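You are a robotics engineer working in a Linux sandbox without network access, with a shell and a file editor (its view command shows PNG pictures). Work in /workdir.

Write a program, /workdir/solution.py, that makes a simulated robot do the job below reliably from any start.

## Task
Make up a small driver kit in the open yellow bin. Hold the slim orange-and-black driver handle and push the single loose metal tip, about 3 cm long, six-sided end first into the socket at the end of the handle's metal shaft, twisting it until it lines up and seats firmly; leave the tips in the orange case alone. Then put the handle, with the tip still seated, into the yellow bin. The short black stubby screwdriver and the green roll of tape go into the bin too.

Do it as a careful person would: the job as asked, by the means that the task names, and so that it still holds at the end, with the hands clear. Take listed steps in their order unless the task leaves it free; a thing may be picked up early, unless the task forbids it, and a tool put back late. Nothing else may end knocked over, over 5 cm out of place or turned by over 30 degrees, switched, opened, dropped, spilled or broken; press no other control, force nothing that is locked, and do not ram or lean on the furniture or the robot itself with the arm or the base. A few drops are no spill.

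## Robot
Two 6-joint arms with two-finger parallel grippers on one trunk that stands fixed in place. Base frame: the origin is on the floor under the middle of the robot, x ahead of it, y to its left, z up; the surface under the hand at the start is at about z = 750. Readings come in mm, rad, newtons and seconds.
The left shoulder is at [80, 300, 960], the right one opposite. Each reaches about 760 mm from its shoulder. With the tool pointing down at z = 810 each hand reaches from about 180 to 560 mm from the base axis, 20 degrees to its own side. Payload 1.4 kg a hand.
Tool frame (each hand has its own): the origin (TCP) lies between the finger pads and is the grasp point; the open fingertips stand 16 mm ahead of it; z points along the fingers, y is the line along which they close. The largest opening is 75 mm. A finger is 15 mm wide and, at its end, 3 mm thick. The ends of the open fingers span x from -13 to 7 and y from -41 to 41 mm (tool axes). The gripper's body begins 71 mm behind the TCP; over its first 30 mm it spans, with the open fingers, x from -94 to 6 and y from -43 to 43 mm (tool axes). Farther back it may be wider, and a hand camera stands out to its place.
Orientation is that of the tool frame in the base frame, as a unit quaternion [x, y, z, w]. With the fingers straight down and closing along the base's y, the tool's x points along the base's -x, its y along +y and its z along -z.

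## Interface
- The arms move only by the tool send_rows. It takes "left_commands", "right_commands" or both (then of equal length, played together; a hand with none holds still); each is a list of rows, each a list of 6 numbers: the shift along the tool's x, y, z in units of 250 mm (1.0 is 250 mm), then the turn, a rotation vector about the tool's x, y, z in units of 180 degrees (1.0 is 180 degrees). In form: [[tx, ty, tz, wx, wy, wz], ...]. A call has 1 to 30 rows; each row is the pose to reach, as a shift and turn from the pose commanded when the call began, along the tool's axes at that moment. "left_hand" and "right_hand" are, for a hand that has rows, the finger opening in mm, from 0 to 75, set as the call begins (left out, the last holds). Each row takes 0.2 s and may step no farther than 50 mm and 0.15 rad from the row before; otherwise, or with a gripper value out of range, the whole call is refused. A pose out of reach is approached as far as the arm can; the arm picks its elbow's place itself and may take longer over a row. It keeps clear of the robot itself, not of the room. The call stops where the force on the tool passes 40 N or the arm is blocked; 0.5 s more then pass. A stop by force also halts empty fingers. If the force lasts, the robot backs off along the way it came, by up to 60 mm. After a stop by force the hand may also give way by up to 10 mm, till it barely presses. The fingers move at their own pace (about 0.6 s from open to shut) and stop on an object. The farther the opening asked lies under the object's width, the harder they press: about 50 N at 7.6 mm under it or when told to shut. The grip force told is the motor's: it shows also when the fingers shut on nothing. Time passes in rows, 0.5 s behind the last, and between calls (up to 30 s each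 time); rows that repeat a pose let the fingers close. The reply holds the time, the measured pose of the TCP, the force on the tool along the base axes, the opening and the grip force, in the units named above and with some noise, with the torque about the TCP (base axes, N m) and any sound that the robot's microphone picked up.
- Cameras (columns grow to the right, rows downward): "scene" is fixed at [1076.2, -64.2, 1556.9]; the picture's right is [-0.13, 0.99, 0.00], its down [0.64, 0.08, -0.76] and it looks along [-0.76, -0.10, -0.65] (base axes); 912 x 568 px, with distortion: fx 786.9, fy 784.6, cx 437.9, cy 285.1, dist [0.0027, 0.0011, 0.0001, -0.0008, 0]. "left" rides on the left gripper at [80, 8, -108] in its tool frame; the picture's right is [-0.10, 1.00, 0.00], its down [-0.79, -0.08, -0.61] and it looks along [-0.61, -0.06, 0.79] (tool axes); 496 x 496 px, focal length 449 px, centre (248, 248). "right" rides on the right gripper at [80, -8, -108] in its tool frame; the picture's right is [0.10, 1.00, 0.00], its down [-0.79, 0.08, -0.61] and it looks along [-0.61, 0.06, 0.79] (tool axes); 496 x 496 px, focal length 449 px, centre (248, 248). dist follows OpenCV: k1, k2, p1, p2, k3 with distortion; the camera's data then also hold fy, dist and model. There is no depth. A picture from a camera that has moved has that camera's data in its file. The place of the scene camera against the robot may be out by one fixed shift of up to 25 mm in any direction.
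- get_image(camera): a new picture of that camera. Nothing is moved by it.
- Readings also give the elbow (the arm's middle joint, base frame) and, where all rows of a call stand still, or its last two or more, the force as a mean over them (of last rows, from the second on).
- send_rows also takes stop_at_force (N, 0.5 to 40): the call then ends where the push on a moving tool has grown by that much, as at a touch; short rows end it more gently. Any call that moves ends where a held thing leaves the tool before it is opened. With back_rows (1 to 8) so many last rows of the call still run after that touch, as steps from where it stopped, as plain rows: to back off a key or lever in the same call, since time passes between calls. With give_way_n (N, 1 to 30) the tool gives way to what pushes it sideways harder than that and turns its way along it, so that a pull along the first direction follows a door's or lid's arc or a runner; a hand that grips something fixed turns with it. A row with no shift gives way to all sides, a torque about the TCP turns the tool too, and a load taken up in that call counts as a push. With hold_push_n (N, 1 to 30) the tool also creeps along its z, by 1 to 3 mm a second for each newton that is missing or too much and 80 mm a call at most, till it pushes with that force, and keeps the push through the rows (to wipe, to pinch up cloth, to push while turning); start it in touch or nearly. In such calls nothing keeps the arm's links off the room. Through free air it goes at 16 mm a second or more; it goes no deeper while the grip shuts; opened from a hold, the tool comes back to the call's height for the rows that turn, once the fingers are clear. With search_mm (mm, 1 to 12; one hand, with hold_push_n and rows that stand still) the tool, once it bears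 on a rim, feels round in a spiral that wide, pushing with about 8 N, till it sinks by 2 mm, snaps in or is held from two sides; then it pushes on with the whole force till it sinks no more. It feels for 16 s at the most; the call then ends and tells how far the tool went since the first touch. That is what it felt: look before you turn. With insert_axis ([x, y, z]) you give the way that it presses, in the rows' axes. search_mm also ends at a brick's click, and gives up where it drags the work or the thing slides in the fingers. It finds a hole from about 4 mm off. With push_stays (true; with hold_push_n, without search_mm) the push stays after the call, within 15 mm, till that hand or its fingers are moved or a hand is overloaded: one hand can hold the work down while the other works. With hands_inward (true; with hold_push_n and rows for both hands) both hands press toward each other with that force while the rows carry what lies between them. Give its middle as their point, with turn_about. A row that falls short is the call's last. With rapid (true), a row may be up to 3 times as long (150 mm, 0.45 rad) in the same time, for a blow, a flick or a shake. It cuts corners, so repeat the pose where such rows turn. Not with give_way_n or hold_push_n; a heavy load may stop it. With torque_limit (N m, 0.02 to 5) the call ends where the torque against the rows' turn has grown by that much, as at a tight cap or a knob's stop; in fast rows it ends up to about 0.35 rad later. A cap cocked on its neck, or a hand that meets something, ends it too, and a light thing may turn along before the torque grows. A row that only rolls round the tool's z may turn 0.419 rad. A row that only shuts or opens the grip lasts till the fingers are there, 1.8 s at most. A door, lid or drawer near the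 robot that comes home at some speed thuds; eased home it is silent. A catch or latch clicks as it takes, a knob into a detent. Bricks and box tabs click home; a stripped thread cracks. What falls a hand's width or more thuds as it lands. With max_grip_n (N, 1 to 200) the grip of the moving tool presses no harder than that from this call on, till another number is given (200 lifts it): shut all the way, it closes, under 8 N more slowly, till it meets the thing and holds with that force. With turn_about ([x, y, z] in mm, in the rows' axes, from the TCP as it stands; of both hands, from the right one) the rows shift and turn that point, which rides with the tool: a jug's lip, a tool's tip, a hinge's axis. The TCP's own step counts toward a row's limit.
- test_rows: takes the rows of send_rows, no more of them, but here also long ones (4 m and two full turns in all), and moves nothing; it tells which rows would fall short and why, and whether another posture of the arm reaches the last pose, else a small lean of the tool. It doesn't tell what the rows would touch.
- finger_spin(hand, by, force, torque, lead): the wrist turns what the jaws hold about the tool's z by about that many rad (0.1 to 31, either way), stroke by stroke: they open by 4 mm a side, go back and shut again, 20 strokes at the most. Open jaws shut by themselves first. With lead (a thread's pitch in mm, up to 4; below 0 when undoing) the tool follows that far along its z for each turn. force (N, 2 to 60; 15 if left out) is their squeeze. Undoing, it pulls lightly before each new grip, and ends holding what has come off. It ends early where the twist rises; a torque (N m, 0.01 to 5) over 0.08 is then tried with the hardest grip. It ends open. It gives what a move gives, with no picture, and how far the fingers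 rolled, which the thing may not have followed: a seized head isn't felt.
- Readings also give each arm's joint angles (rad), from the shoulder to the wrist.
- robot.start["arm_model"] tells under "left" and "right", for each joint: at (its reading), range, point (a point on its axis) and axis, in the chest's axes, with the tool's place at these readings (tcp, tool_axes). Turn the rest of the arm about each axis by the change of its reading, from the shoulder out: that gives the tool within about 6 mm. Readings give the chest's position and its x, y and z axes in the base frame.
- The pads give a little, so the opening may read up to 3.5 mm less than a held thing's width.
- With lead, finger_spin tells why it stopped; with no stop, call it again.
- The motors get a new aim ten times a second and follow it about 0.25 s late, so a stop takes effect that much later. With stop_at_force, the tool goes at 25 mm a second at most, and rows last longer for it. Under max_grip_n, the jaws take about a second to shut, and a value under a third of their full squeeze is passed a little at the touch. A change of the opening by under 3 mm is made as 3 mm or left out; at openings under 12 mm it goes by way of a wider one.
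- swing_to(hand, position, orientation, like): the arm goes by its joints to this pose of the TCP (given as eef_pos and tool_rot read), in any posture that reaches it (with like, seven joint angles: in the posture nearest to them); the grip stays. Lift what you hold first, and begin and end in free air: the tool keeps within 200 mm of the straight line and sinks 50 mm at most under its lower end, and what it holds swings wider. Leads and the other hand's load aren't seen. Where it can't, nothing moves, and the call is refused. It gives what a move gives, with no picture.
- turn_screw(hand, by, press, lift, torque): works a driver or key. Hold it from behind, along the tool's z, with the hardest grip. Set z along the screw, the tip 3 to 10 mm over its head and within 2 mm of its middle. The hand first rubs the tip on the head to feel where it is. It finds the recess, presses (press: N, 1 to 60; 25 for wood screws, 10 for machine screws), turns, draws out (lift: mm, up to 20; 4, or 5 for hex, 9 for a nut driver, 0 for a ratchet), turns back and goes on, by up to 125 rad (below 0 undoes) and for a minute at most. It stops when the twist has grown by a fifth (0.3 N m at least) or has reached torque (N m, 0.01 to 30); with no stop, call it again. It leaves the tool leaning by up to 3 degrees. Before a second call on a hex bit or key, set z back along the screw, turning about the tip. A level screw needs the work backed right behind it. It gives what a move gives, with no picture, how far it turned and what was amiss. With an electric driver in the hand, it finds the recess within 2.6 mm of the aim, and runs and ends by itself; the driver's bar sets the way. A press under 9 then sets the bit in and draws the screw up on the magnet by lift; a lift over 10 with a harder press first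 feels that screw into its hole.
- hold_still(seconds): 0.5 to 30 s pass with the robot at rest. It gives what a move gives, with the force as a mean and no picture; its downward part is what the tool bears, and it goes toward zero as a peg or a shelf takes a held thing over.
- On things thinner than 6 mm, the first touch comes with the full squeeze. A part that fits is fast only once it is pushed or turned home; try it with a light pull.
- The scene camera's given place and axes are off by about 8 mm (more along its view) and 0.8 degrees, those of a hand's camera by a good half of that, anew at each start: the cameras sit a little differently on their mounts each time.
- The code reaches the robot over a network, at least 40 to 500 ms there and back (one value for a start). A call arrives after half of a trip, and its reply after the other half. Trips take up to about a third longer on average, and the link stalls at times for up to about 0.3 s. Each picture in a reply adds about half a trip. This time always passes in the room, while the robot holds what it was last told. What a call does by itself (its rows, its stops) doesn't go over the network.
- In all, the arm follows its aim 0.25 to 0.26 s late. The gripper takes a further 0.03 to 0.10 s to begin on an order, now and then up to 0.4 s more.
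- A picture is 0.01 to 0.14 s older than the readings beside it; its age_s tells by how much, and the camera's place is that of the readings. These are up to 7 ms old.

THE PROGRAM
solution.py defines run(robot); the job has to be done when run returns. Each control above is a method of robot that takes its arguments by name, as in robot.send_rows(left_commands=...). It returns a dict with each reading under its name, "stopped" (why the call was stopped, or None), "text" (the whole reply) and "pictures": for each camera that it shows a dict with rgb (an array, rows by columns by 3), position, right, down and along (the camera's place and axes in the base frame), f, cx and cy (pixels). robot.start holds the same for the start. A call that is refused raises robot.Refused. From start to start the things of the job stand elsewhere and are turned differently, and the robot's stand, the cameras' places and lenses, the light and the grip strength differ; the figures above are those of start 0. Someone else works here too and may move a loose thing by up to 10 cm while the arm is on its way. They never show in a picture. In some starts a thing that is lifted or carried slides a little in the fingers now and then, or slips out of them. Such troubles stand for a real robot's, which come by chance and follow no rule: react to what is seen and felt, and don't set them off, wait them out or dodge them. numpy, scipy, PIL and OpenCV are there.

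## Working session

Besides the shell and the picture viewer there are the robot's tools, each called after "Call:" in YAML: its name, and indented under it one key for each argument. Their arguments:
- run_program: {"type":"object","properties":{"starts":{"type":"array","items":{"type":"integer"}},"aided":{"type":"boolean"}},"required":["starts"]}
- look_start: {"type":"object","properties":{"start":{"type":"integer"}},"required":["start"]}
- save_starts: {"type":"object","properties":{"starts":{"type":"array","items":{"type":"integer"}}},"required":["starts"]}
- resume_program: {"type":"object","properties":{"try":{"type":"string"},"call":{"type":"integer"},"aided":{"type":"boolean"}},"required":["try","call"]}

Start 0 reads:
t: 0.0
left_eef_pos: [396.1, 297.9, 886.0]
left_tool_rot: [0.005, 1.0, -0.003, -0.003]
left_contact_force: [-0.1, 0.3, -0.5]
left_moment: [0.0, 0.02, 0.03]
left_finger_gap: 74.9
left_finger_force: 0.1
left_joint angles: [0.005, 0.466, 0.0, 1.623, 1.056, 1.566, -0.005]
left_elbow: [199.1, 299.0, 1195.8]
right_eef_pos: [397.3, -302.6, 885.8]
right_tool_rot: [-0.001, 1.0, -0.003, 0.001]
right_contact_force: [0.3, -0.1, 0.5]
right_moment: [-0.02, 0.0, -0.05]
right_finger_gap: 74.9
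right_finger_force: 0.0
right_joint angles: [-0.003, 0.464, 0.0, 1.627, 1.047, 1.578, -0.005]
right_elbow: [198.1, -300.9, 1196.1]
chest position: [0.1, 0.0, 959.9]
chest axes: [[1.0, 0.0, 0.0], [0.0, 1.0, 0.0], [0.0, 0.0, 1.0]]
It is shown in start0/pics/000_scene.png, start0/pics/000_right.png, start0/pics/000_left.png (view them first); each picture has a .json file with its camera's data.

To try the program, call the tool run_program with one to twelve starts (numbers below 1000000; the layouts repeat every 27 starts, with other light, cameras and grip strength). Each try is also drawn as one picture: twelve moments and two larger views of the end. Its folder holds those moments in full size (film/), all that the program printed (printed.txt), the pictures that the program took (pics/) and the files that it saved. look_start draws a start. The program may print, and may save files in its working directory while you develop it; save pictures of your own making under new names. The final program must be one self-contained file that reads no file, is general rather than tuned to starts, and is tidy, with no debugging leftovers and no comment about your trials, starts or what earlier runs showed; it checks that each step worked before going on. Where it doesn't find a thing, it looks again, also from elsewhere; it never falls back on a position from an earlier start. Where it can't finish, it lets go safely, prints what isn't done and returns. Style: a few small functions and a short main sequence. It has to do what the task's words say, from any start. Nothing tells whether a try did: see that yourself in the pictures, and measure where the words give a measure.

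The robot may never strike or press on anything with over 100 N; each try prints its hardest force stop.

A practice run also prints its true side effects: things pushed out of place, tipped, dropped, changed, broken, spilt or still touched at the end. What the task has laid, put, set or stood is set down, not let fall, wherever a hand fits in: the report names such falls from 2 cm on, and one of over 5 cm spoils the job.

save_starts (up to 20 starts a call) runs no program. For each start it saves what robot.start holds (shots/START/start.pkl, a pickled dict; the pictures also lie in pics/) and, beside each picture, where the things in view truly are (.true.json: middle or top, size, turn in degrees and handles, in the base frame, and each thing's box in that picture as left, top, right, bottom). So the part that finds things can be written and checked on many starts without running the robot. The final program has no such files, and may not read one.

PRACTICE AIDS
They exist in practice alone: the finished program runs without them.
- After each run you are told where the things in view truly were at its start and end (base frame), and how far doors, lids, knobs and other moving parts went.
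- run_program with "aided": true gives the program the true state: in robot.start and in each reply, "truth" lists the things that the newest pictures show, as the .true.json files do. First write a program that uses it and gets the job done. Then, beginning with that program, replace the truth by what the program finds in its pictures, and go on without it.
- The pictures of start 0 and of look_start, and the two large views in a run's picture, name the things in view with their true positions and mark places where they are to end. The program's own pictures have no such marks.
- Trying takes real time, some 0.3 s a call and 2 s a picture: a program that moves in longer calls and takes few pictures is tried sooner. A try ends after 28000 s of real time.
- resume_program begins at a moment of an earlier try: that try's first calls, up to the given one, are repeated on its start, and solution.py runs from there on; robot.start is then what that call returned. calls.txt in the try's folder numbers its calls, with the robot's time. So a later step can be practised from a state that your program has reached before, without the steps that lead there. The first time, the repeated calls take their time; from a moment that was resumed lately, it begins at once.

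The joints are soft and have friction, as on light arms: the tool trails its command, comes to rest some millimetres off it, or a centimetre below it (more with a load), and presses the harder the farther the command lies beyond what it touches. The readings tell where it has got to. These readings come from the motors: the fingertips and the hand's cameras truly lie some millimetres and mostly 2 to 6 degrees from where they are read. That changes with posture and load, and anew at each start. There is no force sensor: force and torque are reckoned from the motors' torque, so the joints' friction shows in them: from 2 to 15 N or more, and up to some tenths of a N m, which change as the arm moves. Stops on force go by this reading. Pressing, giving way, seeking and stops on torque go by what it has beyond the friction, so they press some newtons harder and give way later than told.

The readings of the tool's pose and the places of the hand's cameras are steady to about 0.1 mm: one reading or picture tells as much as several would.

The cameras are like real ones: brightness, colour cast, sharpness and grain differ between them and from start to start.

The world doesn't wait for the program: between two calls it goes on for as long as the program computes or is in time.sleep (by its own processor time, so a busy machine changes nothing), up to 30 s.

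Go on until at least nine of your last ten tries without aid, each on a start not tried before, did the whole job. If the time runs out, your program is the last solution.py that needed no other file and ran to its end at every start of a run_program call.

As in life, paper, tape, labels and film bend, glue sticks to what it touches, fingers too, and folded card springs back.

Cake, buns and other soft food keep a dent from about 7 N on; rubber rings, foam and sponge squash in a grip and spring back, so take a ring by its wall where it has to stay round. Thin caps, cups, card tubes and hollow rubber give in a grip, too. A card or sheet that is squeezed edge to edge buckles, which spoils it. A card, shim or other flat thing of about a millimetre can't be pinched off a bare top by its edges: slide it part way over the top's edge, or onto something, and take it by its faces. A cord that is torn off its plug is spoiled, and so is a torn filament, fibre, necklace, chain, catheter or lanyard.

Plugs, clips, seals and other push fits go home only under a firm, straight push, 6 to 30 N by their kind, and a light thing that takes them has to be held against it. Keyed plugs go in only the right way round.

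```bash
cd /workdir; ls -laR . | head -50; cat start0/pics/*.json; nproc; free -g; python3 -c "import cv2, scipy, numpy; print(cv2.__version__, scipy.__version__, numpy.__version__)"; pip list 2>/dev/null
```

```text
.:
total 16
drwxr-xr-x  4 agent agent 4096 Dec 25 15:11 .
drwxr-xr-x 22 root  root  4096 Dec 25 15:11 ..
drwxr-xr-x  2 agent agent 4096 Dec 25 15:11 pics
drwxr-xr-x  3 agent agent 4096 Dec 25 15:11 start0

./pics:
total 8
drwxr-xr-x 2 agent agent 4096 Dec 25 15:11 .
drwxr-xr-x 4 agent agent 4096 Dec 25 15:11 ..

./start0:
total 12
drwxr-xr-x 3 agent agent 4096 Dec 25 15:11 .
drwxr-xr-x 4 agent agent 4096 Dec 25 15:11 ..
drwxr-xr-x 2 agent agent 4096 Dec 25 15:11 pics

./start0/pics:
total 1364
drwxr-xr-x 2 agent agent   4096 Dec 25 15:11 .
drwxr-xr-x 3 agent agent   4096 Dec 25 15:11 ..
-rw-r--r-- 1 agent agent    196 Jan  1  1970 000_left.json
-rw-r--r-- 1 agent agent 357429 Jan  1  1970 000_left.png
-rw-r--r-- 1 agent agent    194 Jan  1  1970 000_right.json
-rw-r--r-- 1 agent agent 276370 Jan  1  1970 000_right.png
-rw-r--r-- 1 agent agent    274 Jan  1  1970 000_scene.json
-rw-r--r-- 1 agent agent 734731 Jan  1  1970 000_scene.png
{"position": [317.5, 306.5, 994.4], "right": [0.1072, 0.9942, -0.0052], "down": [0.7889, -0.0818, 0.6091], "along": [0.6052, -0.0694, -0.793], "f": 449.4, "cx": 248.0, "cy": 248.0, "age_s": 0.091}{"position": [317.9, -310.5, 993.1], "right": [-0.099, 0.995, -0.0058], "down": [0.7854, 0.0818, 0.6136], "along": [0.611, 0.0562, -0.7896], "f": 449.4, "cx": 248.0, "cy": 248.0, "age_s": 0.069}{"position": [1076.2, -64.2, 1556.9], "right": [-0.1279, 0.9918, 0.0], "down": [0.6431, 0.0829, -0.7613], "along": [-0.755, -0.0974, -0.6484], "f": 786.9, "cx": 437.9, "cy": 285.1, "fy": 784.6, "dist": [0.0027, 0.0011, 0.0001, -0.0008, 0], "model":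 "radial", "age_s": 0.095}2
               total        used        free      shared  buff/cache   available
Mem:               3           0           3           0           0           3
Swap:              0           0           0
4.12.0 1.16.1 2.3.5
```

View /workdir/start0/pics/000_scene.png

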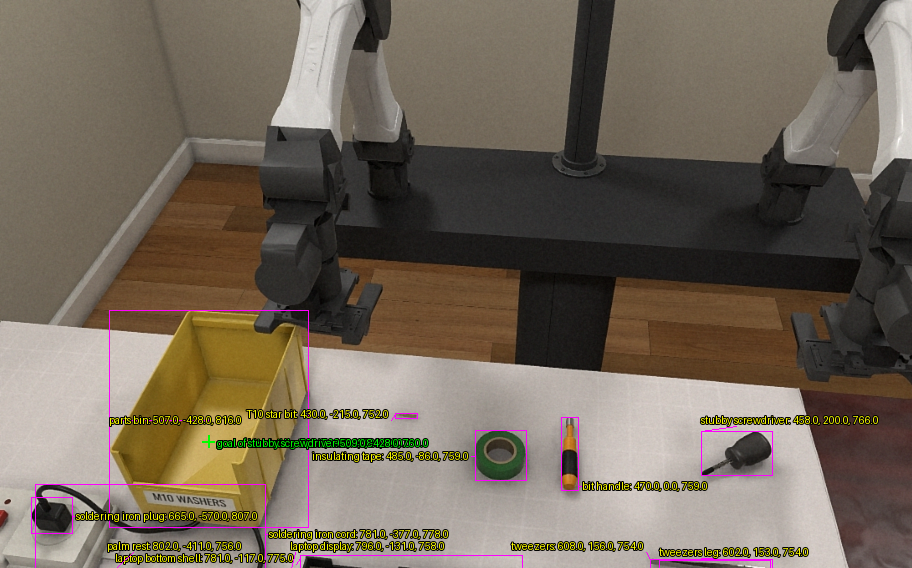

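View /workdir/start0/pics/000_right.png

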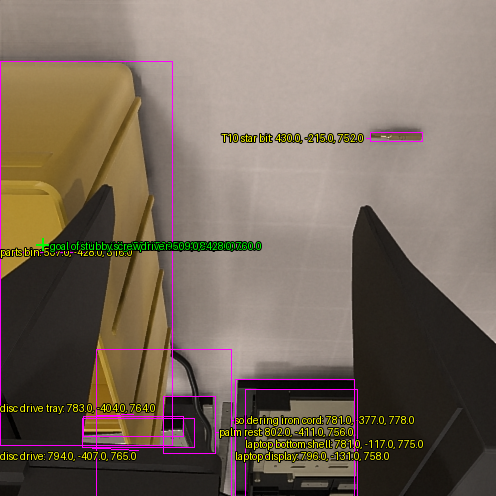

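View /workdir/start0/pics/000_left.png

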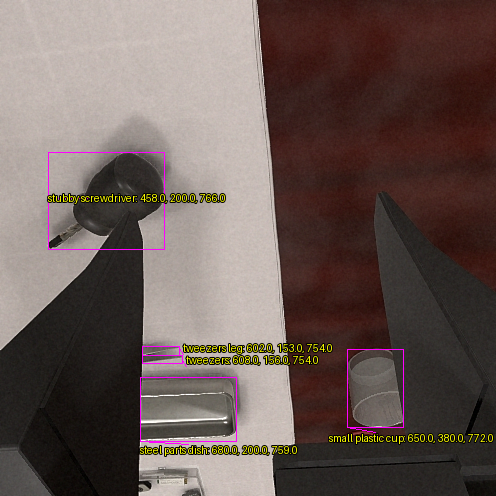

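Call:
save_starts:
  starts: [0,1,2,3,4,5,6,7,8,9,10,11,12,13,14,15,16,17,18,19]

```text
shots/0: start.pkl, pics/000_scene.true.json, pics/000_right.true.json, pics/000_left.true.json
shots/1: start.pkl, pics/000_scene.true.json, pics/000_right.true.json, pics/000_left.true.json
shots/2: start.pkl, pics/000_scene.true.json, pics/000_right.true.json, pics/000_left.true.json
shots/3: start.pkl, pics/000_scene.true.json, pics/000_right.true.json, pics/000_left.true.json
shots/4: start.pkl, pics/000_scene.true.json, pics/000_right.true.json, pics/000_left.true.json
shots/5: start.pkl, pics/000_scene.true.json, pics/000_right.true.json, pics/000_left.true.json
shots/6: start.pkl, pics/000_scene.true.json, pics/000_right.true.json, pics/000_left.true.json
shots/7: start.pkl, pics/000_scene.true.json, pics/000_right.true.json, pics/000_left.true.json
shots/8: start.pkl, pics/000_scene.true.json, pics/000_right.true.json, pics/000_left.true.json
shots/9: start.pkl, pics/000_scene.true.json, pics/000_right.true.json, pics/000_left.true.json
shots/10: start.pkl, pics/000_scene.true.json, pics/000_right.true.json, pics/000_left.true.json
shots/11: start.pkl, pics/000_scene.true.json, pics/000_right.true.json, pics/000_left.true.json
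shots/12: start.pkl, pics/000_scene.true.json, pics/000_right.true.json, pics/000_left.true.json
shots/13: start.pkl, pics/000_scene.true.json, pics/000_right.true.json, pics/000_left.true.json
shots/14: start.pkl, pics/000_scene.true.json, pics/000_right.true.json, pics/000_left.true.json
shots/15: start.pkl, pics/000_scene.true.json, pics/000_right.true.json, pics/000_left.true.json
shots/16: start.pkl, pics/000_scene.true.json, pics/000_right.true.json, pics/000_left.true.json
shots/17: start.pkl, pics/000_scene.true.json, pics/000_right.true.json, pics/000_left.true.json
shots/18: start.pkl, pics/000_scene.true.json, pics/000_right.true.json, pics/000_left.true.json
shots/19: start.pkl, pics/000_scene.true.json, pics/000_right.true.json, pics/000_left.true.json
```

Call:
save_starts:
  starts: [20,21,22,23,24,25,26,27,28,29,30,31,32,33,34,35,36,37,38,39]

```text
shots/20: start.pkl, pics/000_scene.true.json, pics/000_right.true.json, pics/000_left.true.json
shots/21: start.pkl, pics/000_scene.true.json, pics/000_right.true.json, pics/000_left.true.json
shots/22: start.pkl, pics/000_scene.true.json, pics/000_right.true.json, pics/000_left.true.json
shots/23: start.pkl, pics/000_scene.true.json, pics/000_right.true.json, pics/000_left.true.json
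shots/24: start.pkl, pics/000_scene.true.json, pics/000_right.true.json, pics/000_left.true.json
shots/25: start.pkl, pics/000_scene.true.json, pics/000_right.true.json, pics/000_left.true.json
shots/26: start.pkl, pics/000_scene.true.json, pics/000_right.true.json, pics/000_left.true.json
shots/27: start.pkl, pics/000_scene.true.json, pics/000_right.true.json, pics/000_left.true.json
shots/28: start.pkl, pics/000_scene.true.json, pics/000_right.true.json, pics/000_left.true.json
shots/29: start.pkl, pics/000_scene.true.json, pics/000_right.true.json, pics/000_left.true.json
shots/30: start.pkl, pics/000_scene.true.json, pics/000_right.true.json, pics/000_left.true.json
shots/31: start.pkl, pics/000_scene.true.json, pics/000_right.true.json, pics/000_left.true.json
shots/32: start.pkl, pics/000_scene.true.json, pics/000_right.true.json, pics/000_left.true.json
shots/33: start.pkl, pics/000_scene.true.json, pics/000_right.true.json, pics/000_left.true.json
shots/34: start.pkl, pics/000_scene.true.json, pics/000_right.true.json, pics/000_left.true.json
shots/35: start.pkl, pics/000_scene.true.json, pics/000_right.true.json, pics/000_left.true.json
shots/36: start.pkl, pics/000_scene.true.json, pics/000_right.true.json, pics/000_left.true.json
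shots/37: start.pkl, pics/000_scene.true.json, pics/000_right.true.json, pics/000_left.true.json
shots/38: start.pkl, pics/000_scene.true.json, pics/000_right.true.json, pics/000_left.true.json
shots/39: start.pkl, pics/000_scene.true.json, pics/000_right.true.json, pics/000_left.true.json
```

```bash
cd /workdir; ls shots/0 shots/0/pics; cat shots/0/pics/000_scene.true.json; echo; python3 -c "
import pickle
d=pickle.load(open('shots/0/start.pkl','rb'))
for k,v in d.items():
    if k=='pictures':
        for c,p in v.items(): print(c,{a:(b if a!='rgb' else b.shape) for a,b in p.items()})
    else: print(k,':',v)
"
```

```text
shots/0:
pics
start.pkl

shots/0/pics:
000_left.json
000_left.png
000_left.true.json
000_right.json
000_right.png
000_right.true.json
000_scene.json
000_scene.png
000_scene.true.json
{"time_s": 0.0, "things": [{"name": "bit handle", "centre": [470.0, 0.0, 759.0], "size": [18.0, 18.0, 104.0], "yaw": -90.0, "tilt": 90, "foot_top_z": [750.0, 768.0], "box": [561, 417, 578, 490]}, {"name": "parts bin", "centre": [507.0, -428.0, 816.0], "size": [150.0, 235.0, 125.0], "yaw": 91.0, "tilt": 2, "foot_top_z": [750.0, 882.0], "handles": [[621.0, -427.0, 821.0]], "box": [109, 310, 308, 527]}, {"name": "insulating tape", "centre": [485.0, -86.0, 759.0], "size": [62.0, 62.0, 19.0], "yaw": -180.0, "tilt": 0, "foot_top_z": [750.0, 769.0], "box": [475, 430, 526, 480]}, {"name": "stubby screwdriver", "centre": [458.0, 200.0, 766.0], "size": [95.0, 36.0, 33.0], "yaw": -57.0, "tilt": 0, "foot_top_z": [750.0, 783.0], "handles": [[444.0, 222.0, 766.0]], "box": [701, 431, 772, 475]}, {"name": "T10 star bit", "centre": [430.0, -215.0, 752.0], "size": [4.0, 5.0, 28.0], "yaw": -90.0, "tilt": 90, "foot_top_z": [750.0, 754.0], "box": [395, 413, 417, 418]}, {"name": "tweezers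 leg", "centre": [602.0, 153.0, 754.0], "moves": "turns", "axis": [0.0, 0.0, -1.0], "pivot": [605.0, 100.0, 754.0], "now": -0.0, "shut_open": [0.0, 6.0], "box": [659, 560, 770, 570]}, {"name": "small plastic cup", "centre": [650.0, 380.0, 772.0], "size": [52.0, 51.0, 45.0], "yaw": 90.0, "tilt": 0, "foot_top_z": [749.0, 795.0]}, {"name": "tweezers", "centre": [608.0, 156.0, 754.0], "size": [128.0, 8.0, 8.0], "yaw": 90.0, "tilt": 0, "foot_top_z": [750.0, 758.0], "box": [650, 559, 772, 581]}, {"name": "steel parts dish", "centre": [680.0, 200.0, 759.0], "size": [110.0, 75.0, 18.0], "yaw": 86.0, "tilt": 0, "foot_top_z": [750.0, 768.0]}, {"name": "soldering iron plug", "centre": [665.0, -570.0, 807.0], "size": [34.0, 22.0, 62.0], "yaw": 90.0, "tilt": 0, "foot_top_z": [776.0, 838.0], "box": [31, 497, 72, 533]}, {"name": "soldering iron cord", "centre": [781.0, -377.0, 778.0], "corners": [[614.0, -374.0, 763.0], [665.0, -571.0, 848.0], [1041.0, -364.0, 758.0], [978.0, -270.0, 769.0]], "top_z": 870.0, "box": [35, 484, 265, 583]}, {"name": "disc drive tray", "centre": [783.0, -404.0, 764.0], "handles": [[729.0, -415.0, 767.0]], "moves": "slides", "axis": [-0.99, -0.12, 0.0], "now": 0.0, "shut_open": [0.0, 95.0]}, {"name": "laptop bottom shell", "centre": [781.0, -117.0, 775.0], "size": [337.0, 237.0, 19.0], "yaw": 90.0, "tilt": 0, "foot_top_z": [766.0, 785.0], "box": [300, 555, 522, 582]}, {"name": "disc drive", "centre": [794.0, -407.0, 765.0], "size": [128.0, 126.0, 13.0], "yaw": 97.0, "tilt": 0, "foot_top_z": [759.0, 772.0]}, {"name": "palm rest", "centre": [802.0, -411.0, 756.0], "size": [178.0, 204.0, 13.0], "yaw": 90.0, "tilt": 0, "foot_top_z": [750.0, 763.0], "box": [107, 576, 160, 583]}, {"name": "laptop display", "centre": [796.0, -131.0, 758.0], "size": [337.0, 248.0, 16.0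], "yaw": 90.0, "tilt": 0, "foot_top_z": [750.0, 766.0], "box": [290, 573, 301, 582]}]}
stopped : None
text : t: 0.0
left_eef_pos: [396.1, 297.9, 886.0]
left_tool_rot: [0.005, 1.0, -0.003, -0.003]
left_contact_force: [-0.1, 0.3, -0.5]
left_moment: [0.0, 0.02, 0.03]
left_finger_gap: 74.9
left_finger_force: 0.1
left_joint angles: [0.005, 0.466, 0.0, 1.623, 1.056, 1.566, -0.005]
left_elbow: [199.1, 299.0, 1195.8]
right_eef_pos: [397.3, -302.6, 885.8]
right_tool_rot: [-0.001, 1.0, -0.003, 0.001]
right_contact_force: [0.3, -0.1, 0.5]
right_moment: [-0.02, 0.0, -0.05]
right_finger_gap: 74.9
right_finger_force: 0.0
right_joint angles: [-0.003, 0.464, 0.0, 1.627, 1.047, 1.578, -0.005]
right_elbow: [198.1, -300.9, 1196.1]
chest position: [0.1, 0.0, 959.9]
chest axes: [[1.0, 0.0, 0.0], [0.0, 1.0, 0.0], [0.0, 0.0, 1.0]]
t : 0.0
left_eef_pos : [396.1, 297.9, 886.0]
left_tool_rot : [0.005, 1.0, -0.003, -0.003]
left_contact_force : [-0.1, 0.3, -0.5]
left_moment : [0.0, 0.02, 0.03]
left_finger_gap : 74.9
left_finger_force : 0.1
left_joint angles : [0.005, 0.466, 0.0, 1.623, 1.056, 1.566, -0.005]
left_elbow : [199.1, 299.0, 1195.8]
right_eef_pos : [397.3, -302.6, 885.8]
right_tool_rot : [-0.001, 1.0, -0.003, 0.001]
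right_contact_force : [0.3, -0.1, 0.5]
right_moment : [-0.02, 0.0, -0.05]
right_finger_gap : 74.9
right_finger_force : 0.0
right_joint angles : [-0.003, 0.464, 0.0, 1.627, 1.047, 1.578, -0.005]
right_elbow : [198.1, -300.9, 1196.1]
chest position : [0.1, 0.0, 959.9]
chest axes : [[1.0, 0.0, 0.0], [0.0, 1.0, 0.0], [0.0, 0.0, 1.0]]
scene {'position': array([1076.2,  -64.2, 1556.9]), 'right': array([-0.1279,  0.9918,  0.    ]), 'down': array([ 0.6431,  0.0829, -0.7613]), 'along': array([-0.755 , -0.0974, -0.6484]), 'f': 786.9, 'cx': 437.9, 'cy': 285.1, 'fy': 784.6, 'dist': array([ 0.0027,  0.0011,  0.0001, -0.0008,  0.    ]), 'model': 'radial', 'age_s': 0.095, 'rgb': (568, 912, 3)}
right {'position': array([ 317.9, -310.5,  993.1]), 'right': array([-0.099 ,  0.995 , -0.0058]), 'down': array([0.7854, 0.0818, 0.6136]), 'along': array([ 0.611 ,  0.0562, -0.7896]), 'f': 449.4, 'cx': 248.0, 'cy': 248.0, 'age_s': 0.069, 'rgb': (496, 496, 3)}
left {'position': array([317.5, 306.5, 994.4]), 'right': array([ 0.1072,  0.9942, -0.0052]), 'down': array([ 0.7889, -0.0818,  0.6091]), 'along': array([ 0.6052, -0.0694, -0.793 ]), 'f': 449.4, 'cx': 248.0, 'cy': 248.0, 'age_s': 0.091, 'rgb': (496, 496, 3)}
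arm_model : {'left': {'at': [0.00471, 0.46688, 0.0, 1.62403, 1.05558, 1.56486, -0.00506], 'range': [[-2.58309, 3.01942], [-1.53589, 2.05949], [0.0, 0.0], [0.03491, 3.05433], [-1.53589, 1.53589], [0.03491, 3.10669], [-2.05949, 2.05949]], 'point': [[60.0, 300.0, -40.9], [80.0, 299.9, 0.0], [80.0, 299.9, 0.0], [198.8, 299.3, 235.8], [441.2, 298.2, 166.1], [480.4, 298.0, 91.9], [440.7, 298.0, 56.8]], 'axis': [[0.0, 0.0, -1.0], [0.0046, 1.0, 0.0], [0.0, 0.0, 0.0], [0.0046, 1.0, 0.0], [0.0046, 1.0, 0.0], [1.0, -0.0046, -0.0048], [0.0048, 0.0059, 1.0]], 'slides': [False, False, False, False, False, False, False], 'tcp': [396.1, 297.7, -74.0], 'tool_axes': [[-0.9999, 0.0097, 0.0048], [0.0097, 0.9999, -0.0059], [-0.0048, -0.0059, -1.0]]}, 'right': {'at': [-0.00419, 0.46496, 0.0, 1.627, 1.04755, 1.57708, -0.00593], 'range': [[-2.58309, 3.01942], [-1.53589, 2.05949], [0.0, 0.0], [0.03491, 3.05433], [-1.53589, 1.53589], [0.03491, 3.10669], [-2.05949, 2.05949]], 'point': [[60.0, -300.0, -40.9], [80.0, -300.1, 0.0], [80.0, -300.1, 0.0], [198.4, -300.5, 236.0], [440.7, -301.6, 166.0], [480.4, -301.7, 92.1], [440.9, -301.8, 56.7]], 'axis': [[0.0, 0.0, 1.0], [0.0042, 1.0, 0.0], [0.0, 0.0, 0.0], [0.0042, 1.0, 0.0], [0.0042, 1.0, 0.0], [-1.0, 0.0042, -0.0021], [0.002, -0.0064, -1.0]], 'slides': [False, False, False, False, False, False, False], 'tcp': [397.2, -302.7, -74.3], 'tool_axes': [[-1.0, -0.0018, -0.002], [-0.0017, 1.0, -0.0064], [0.002, -0.0064, -1.0]]}}
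```

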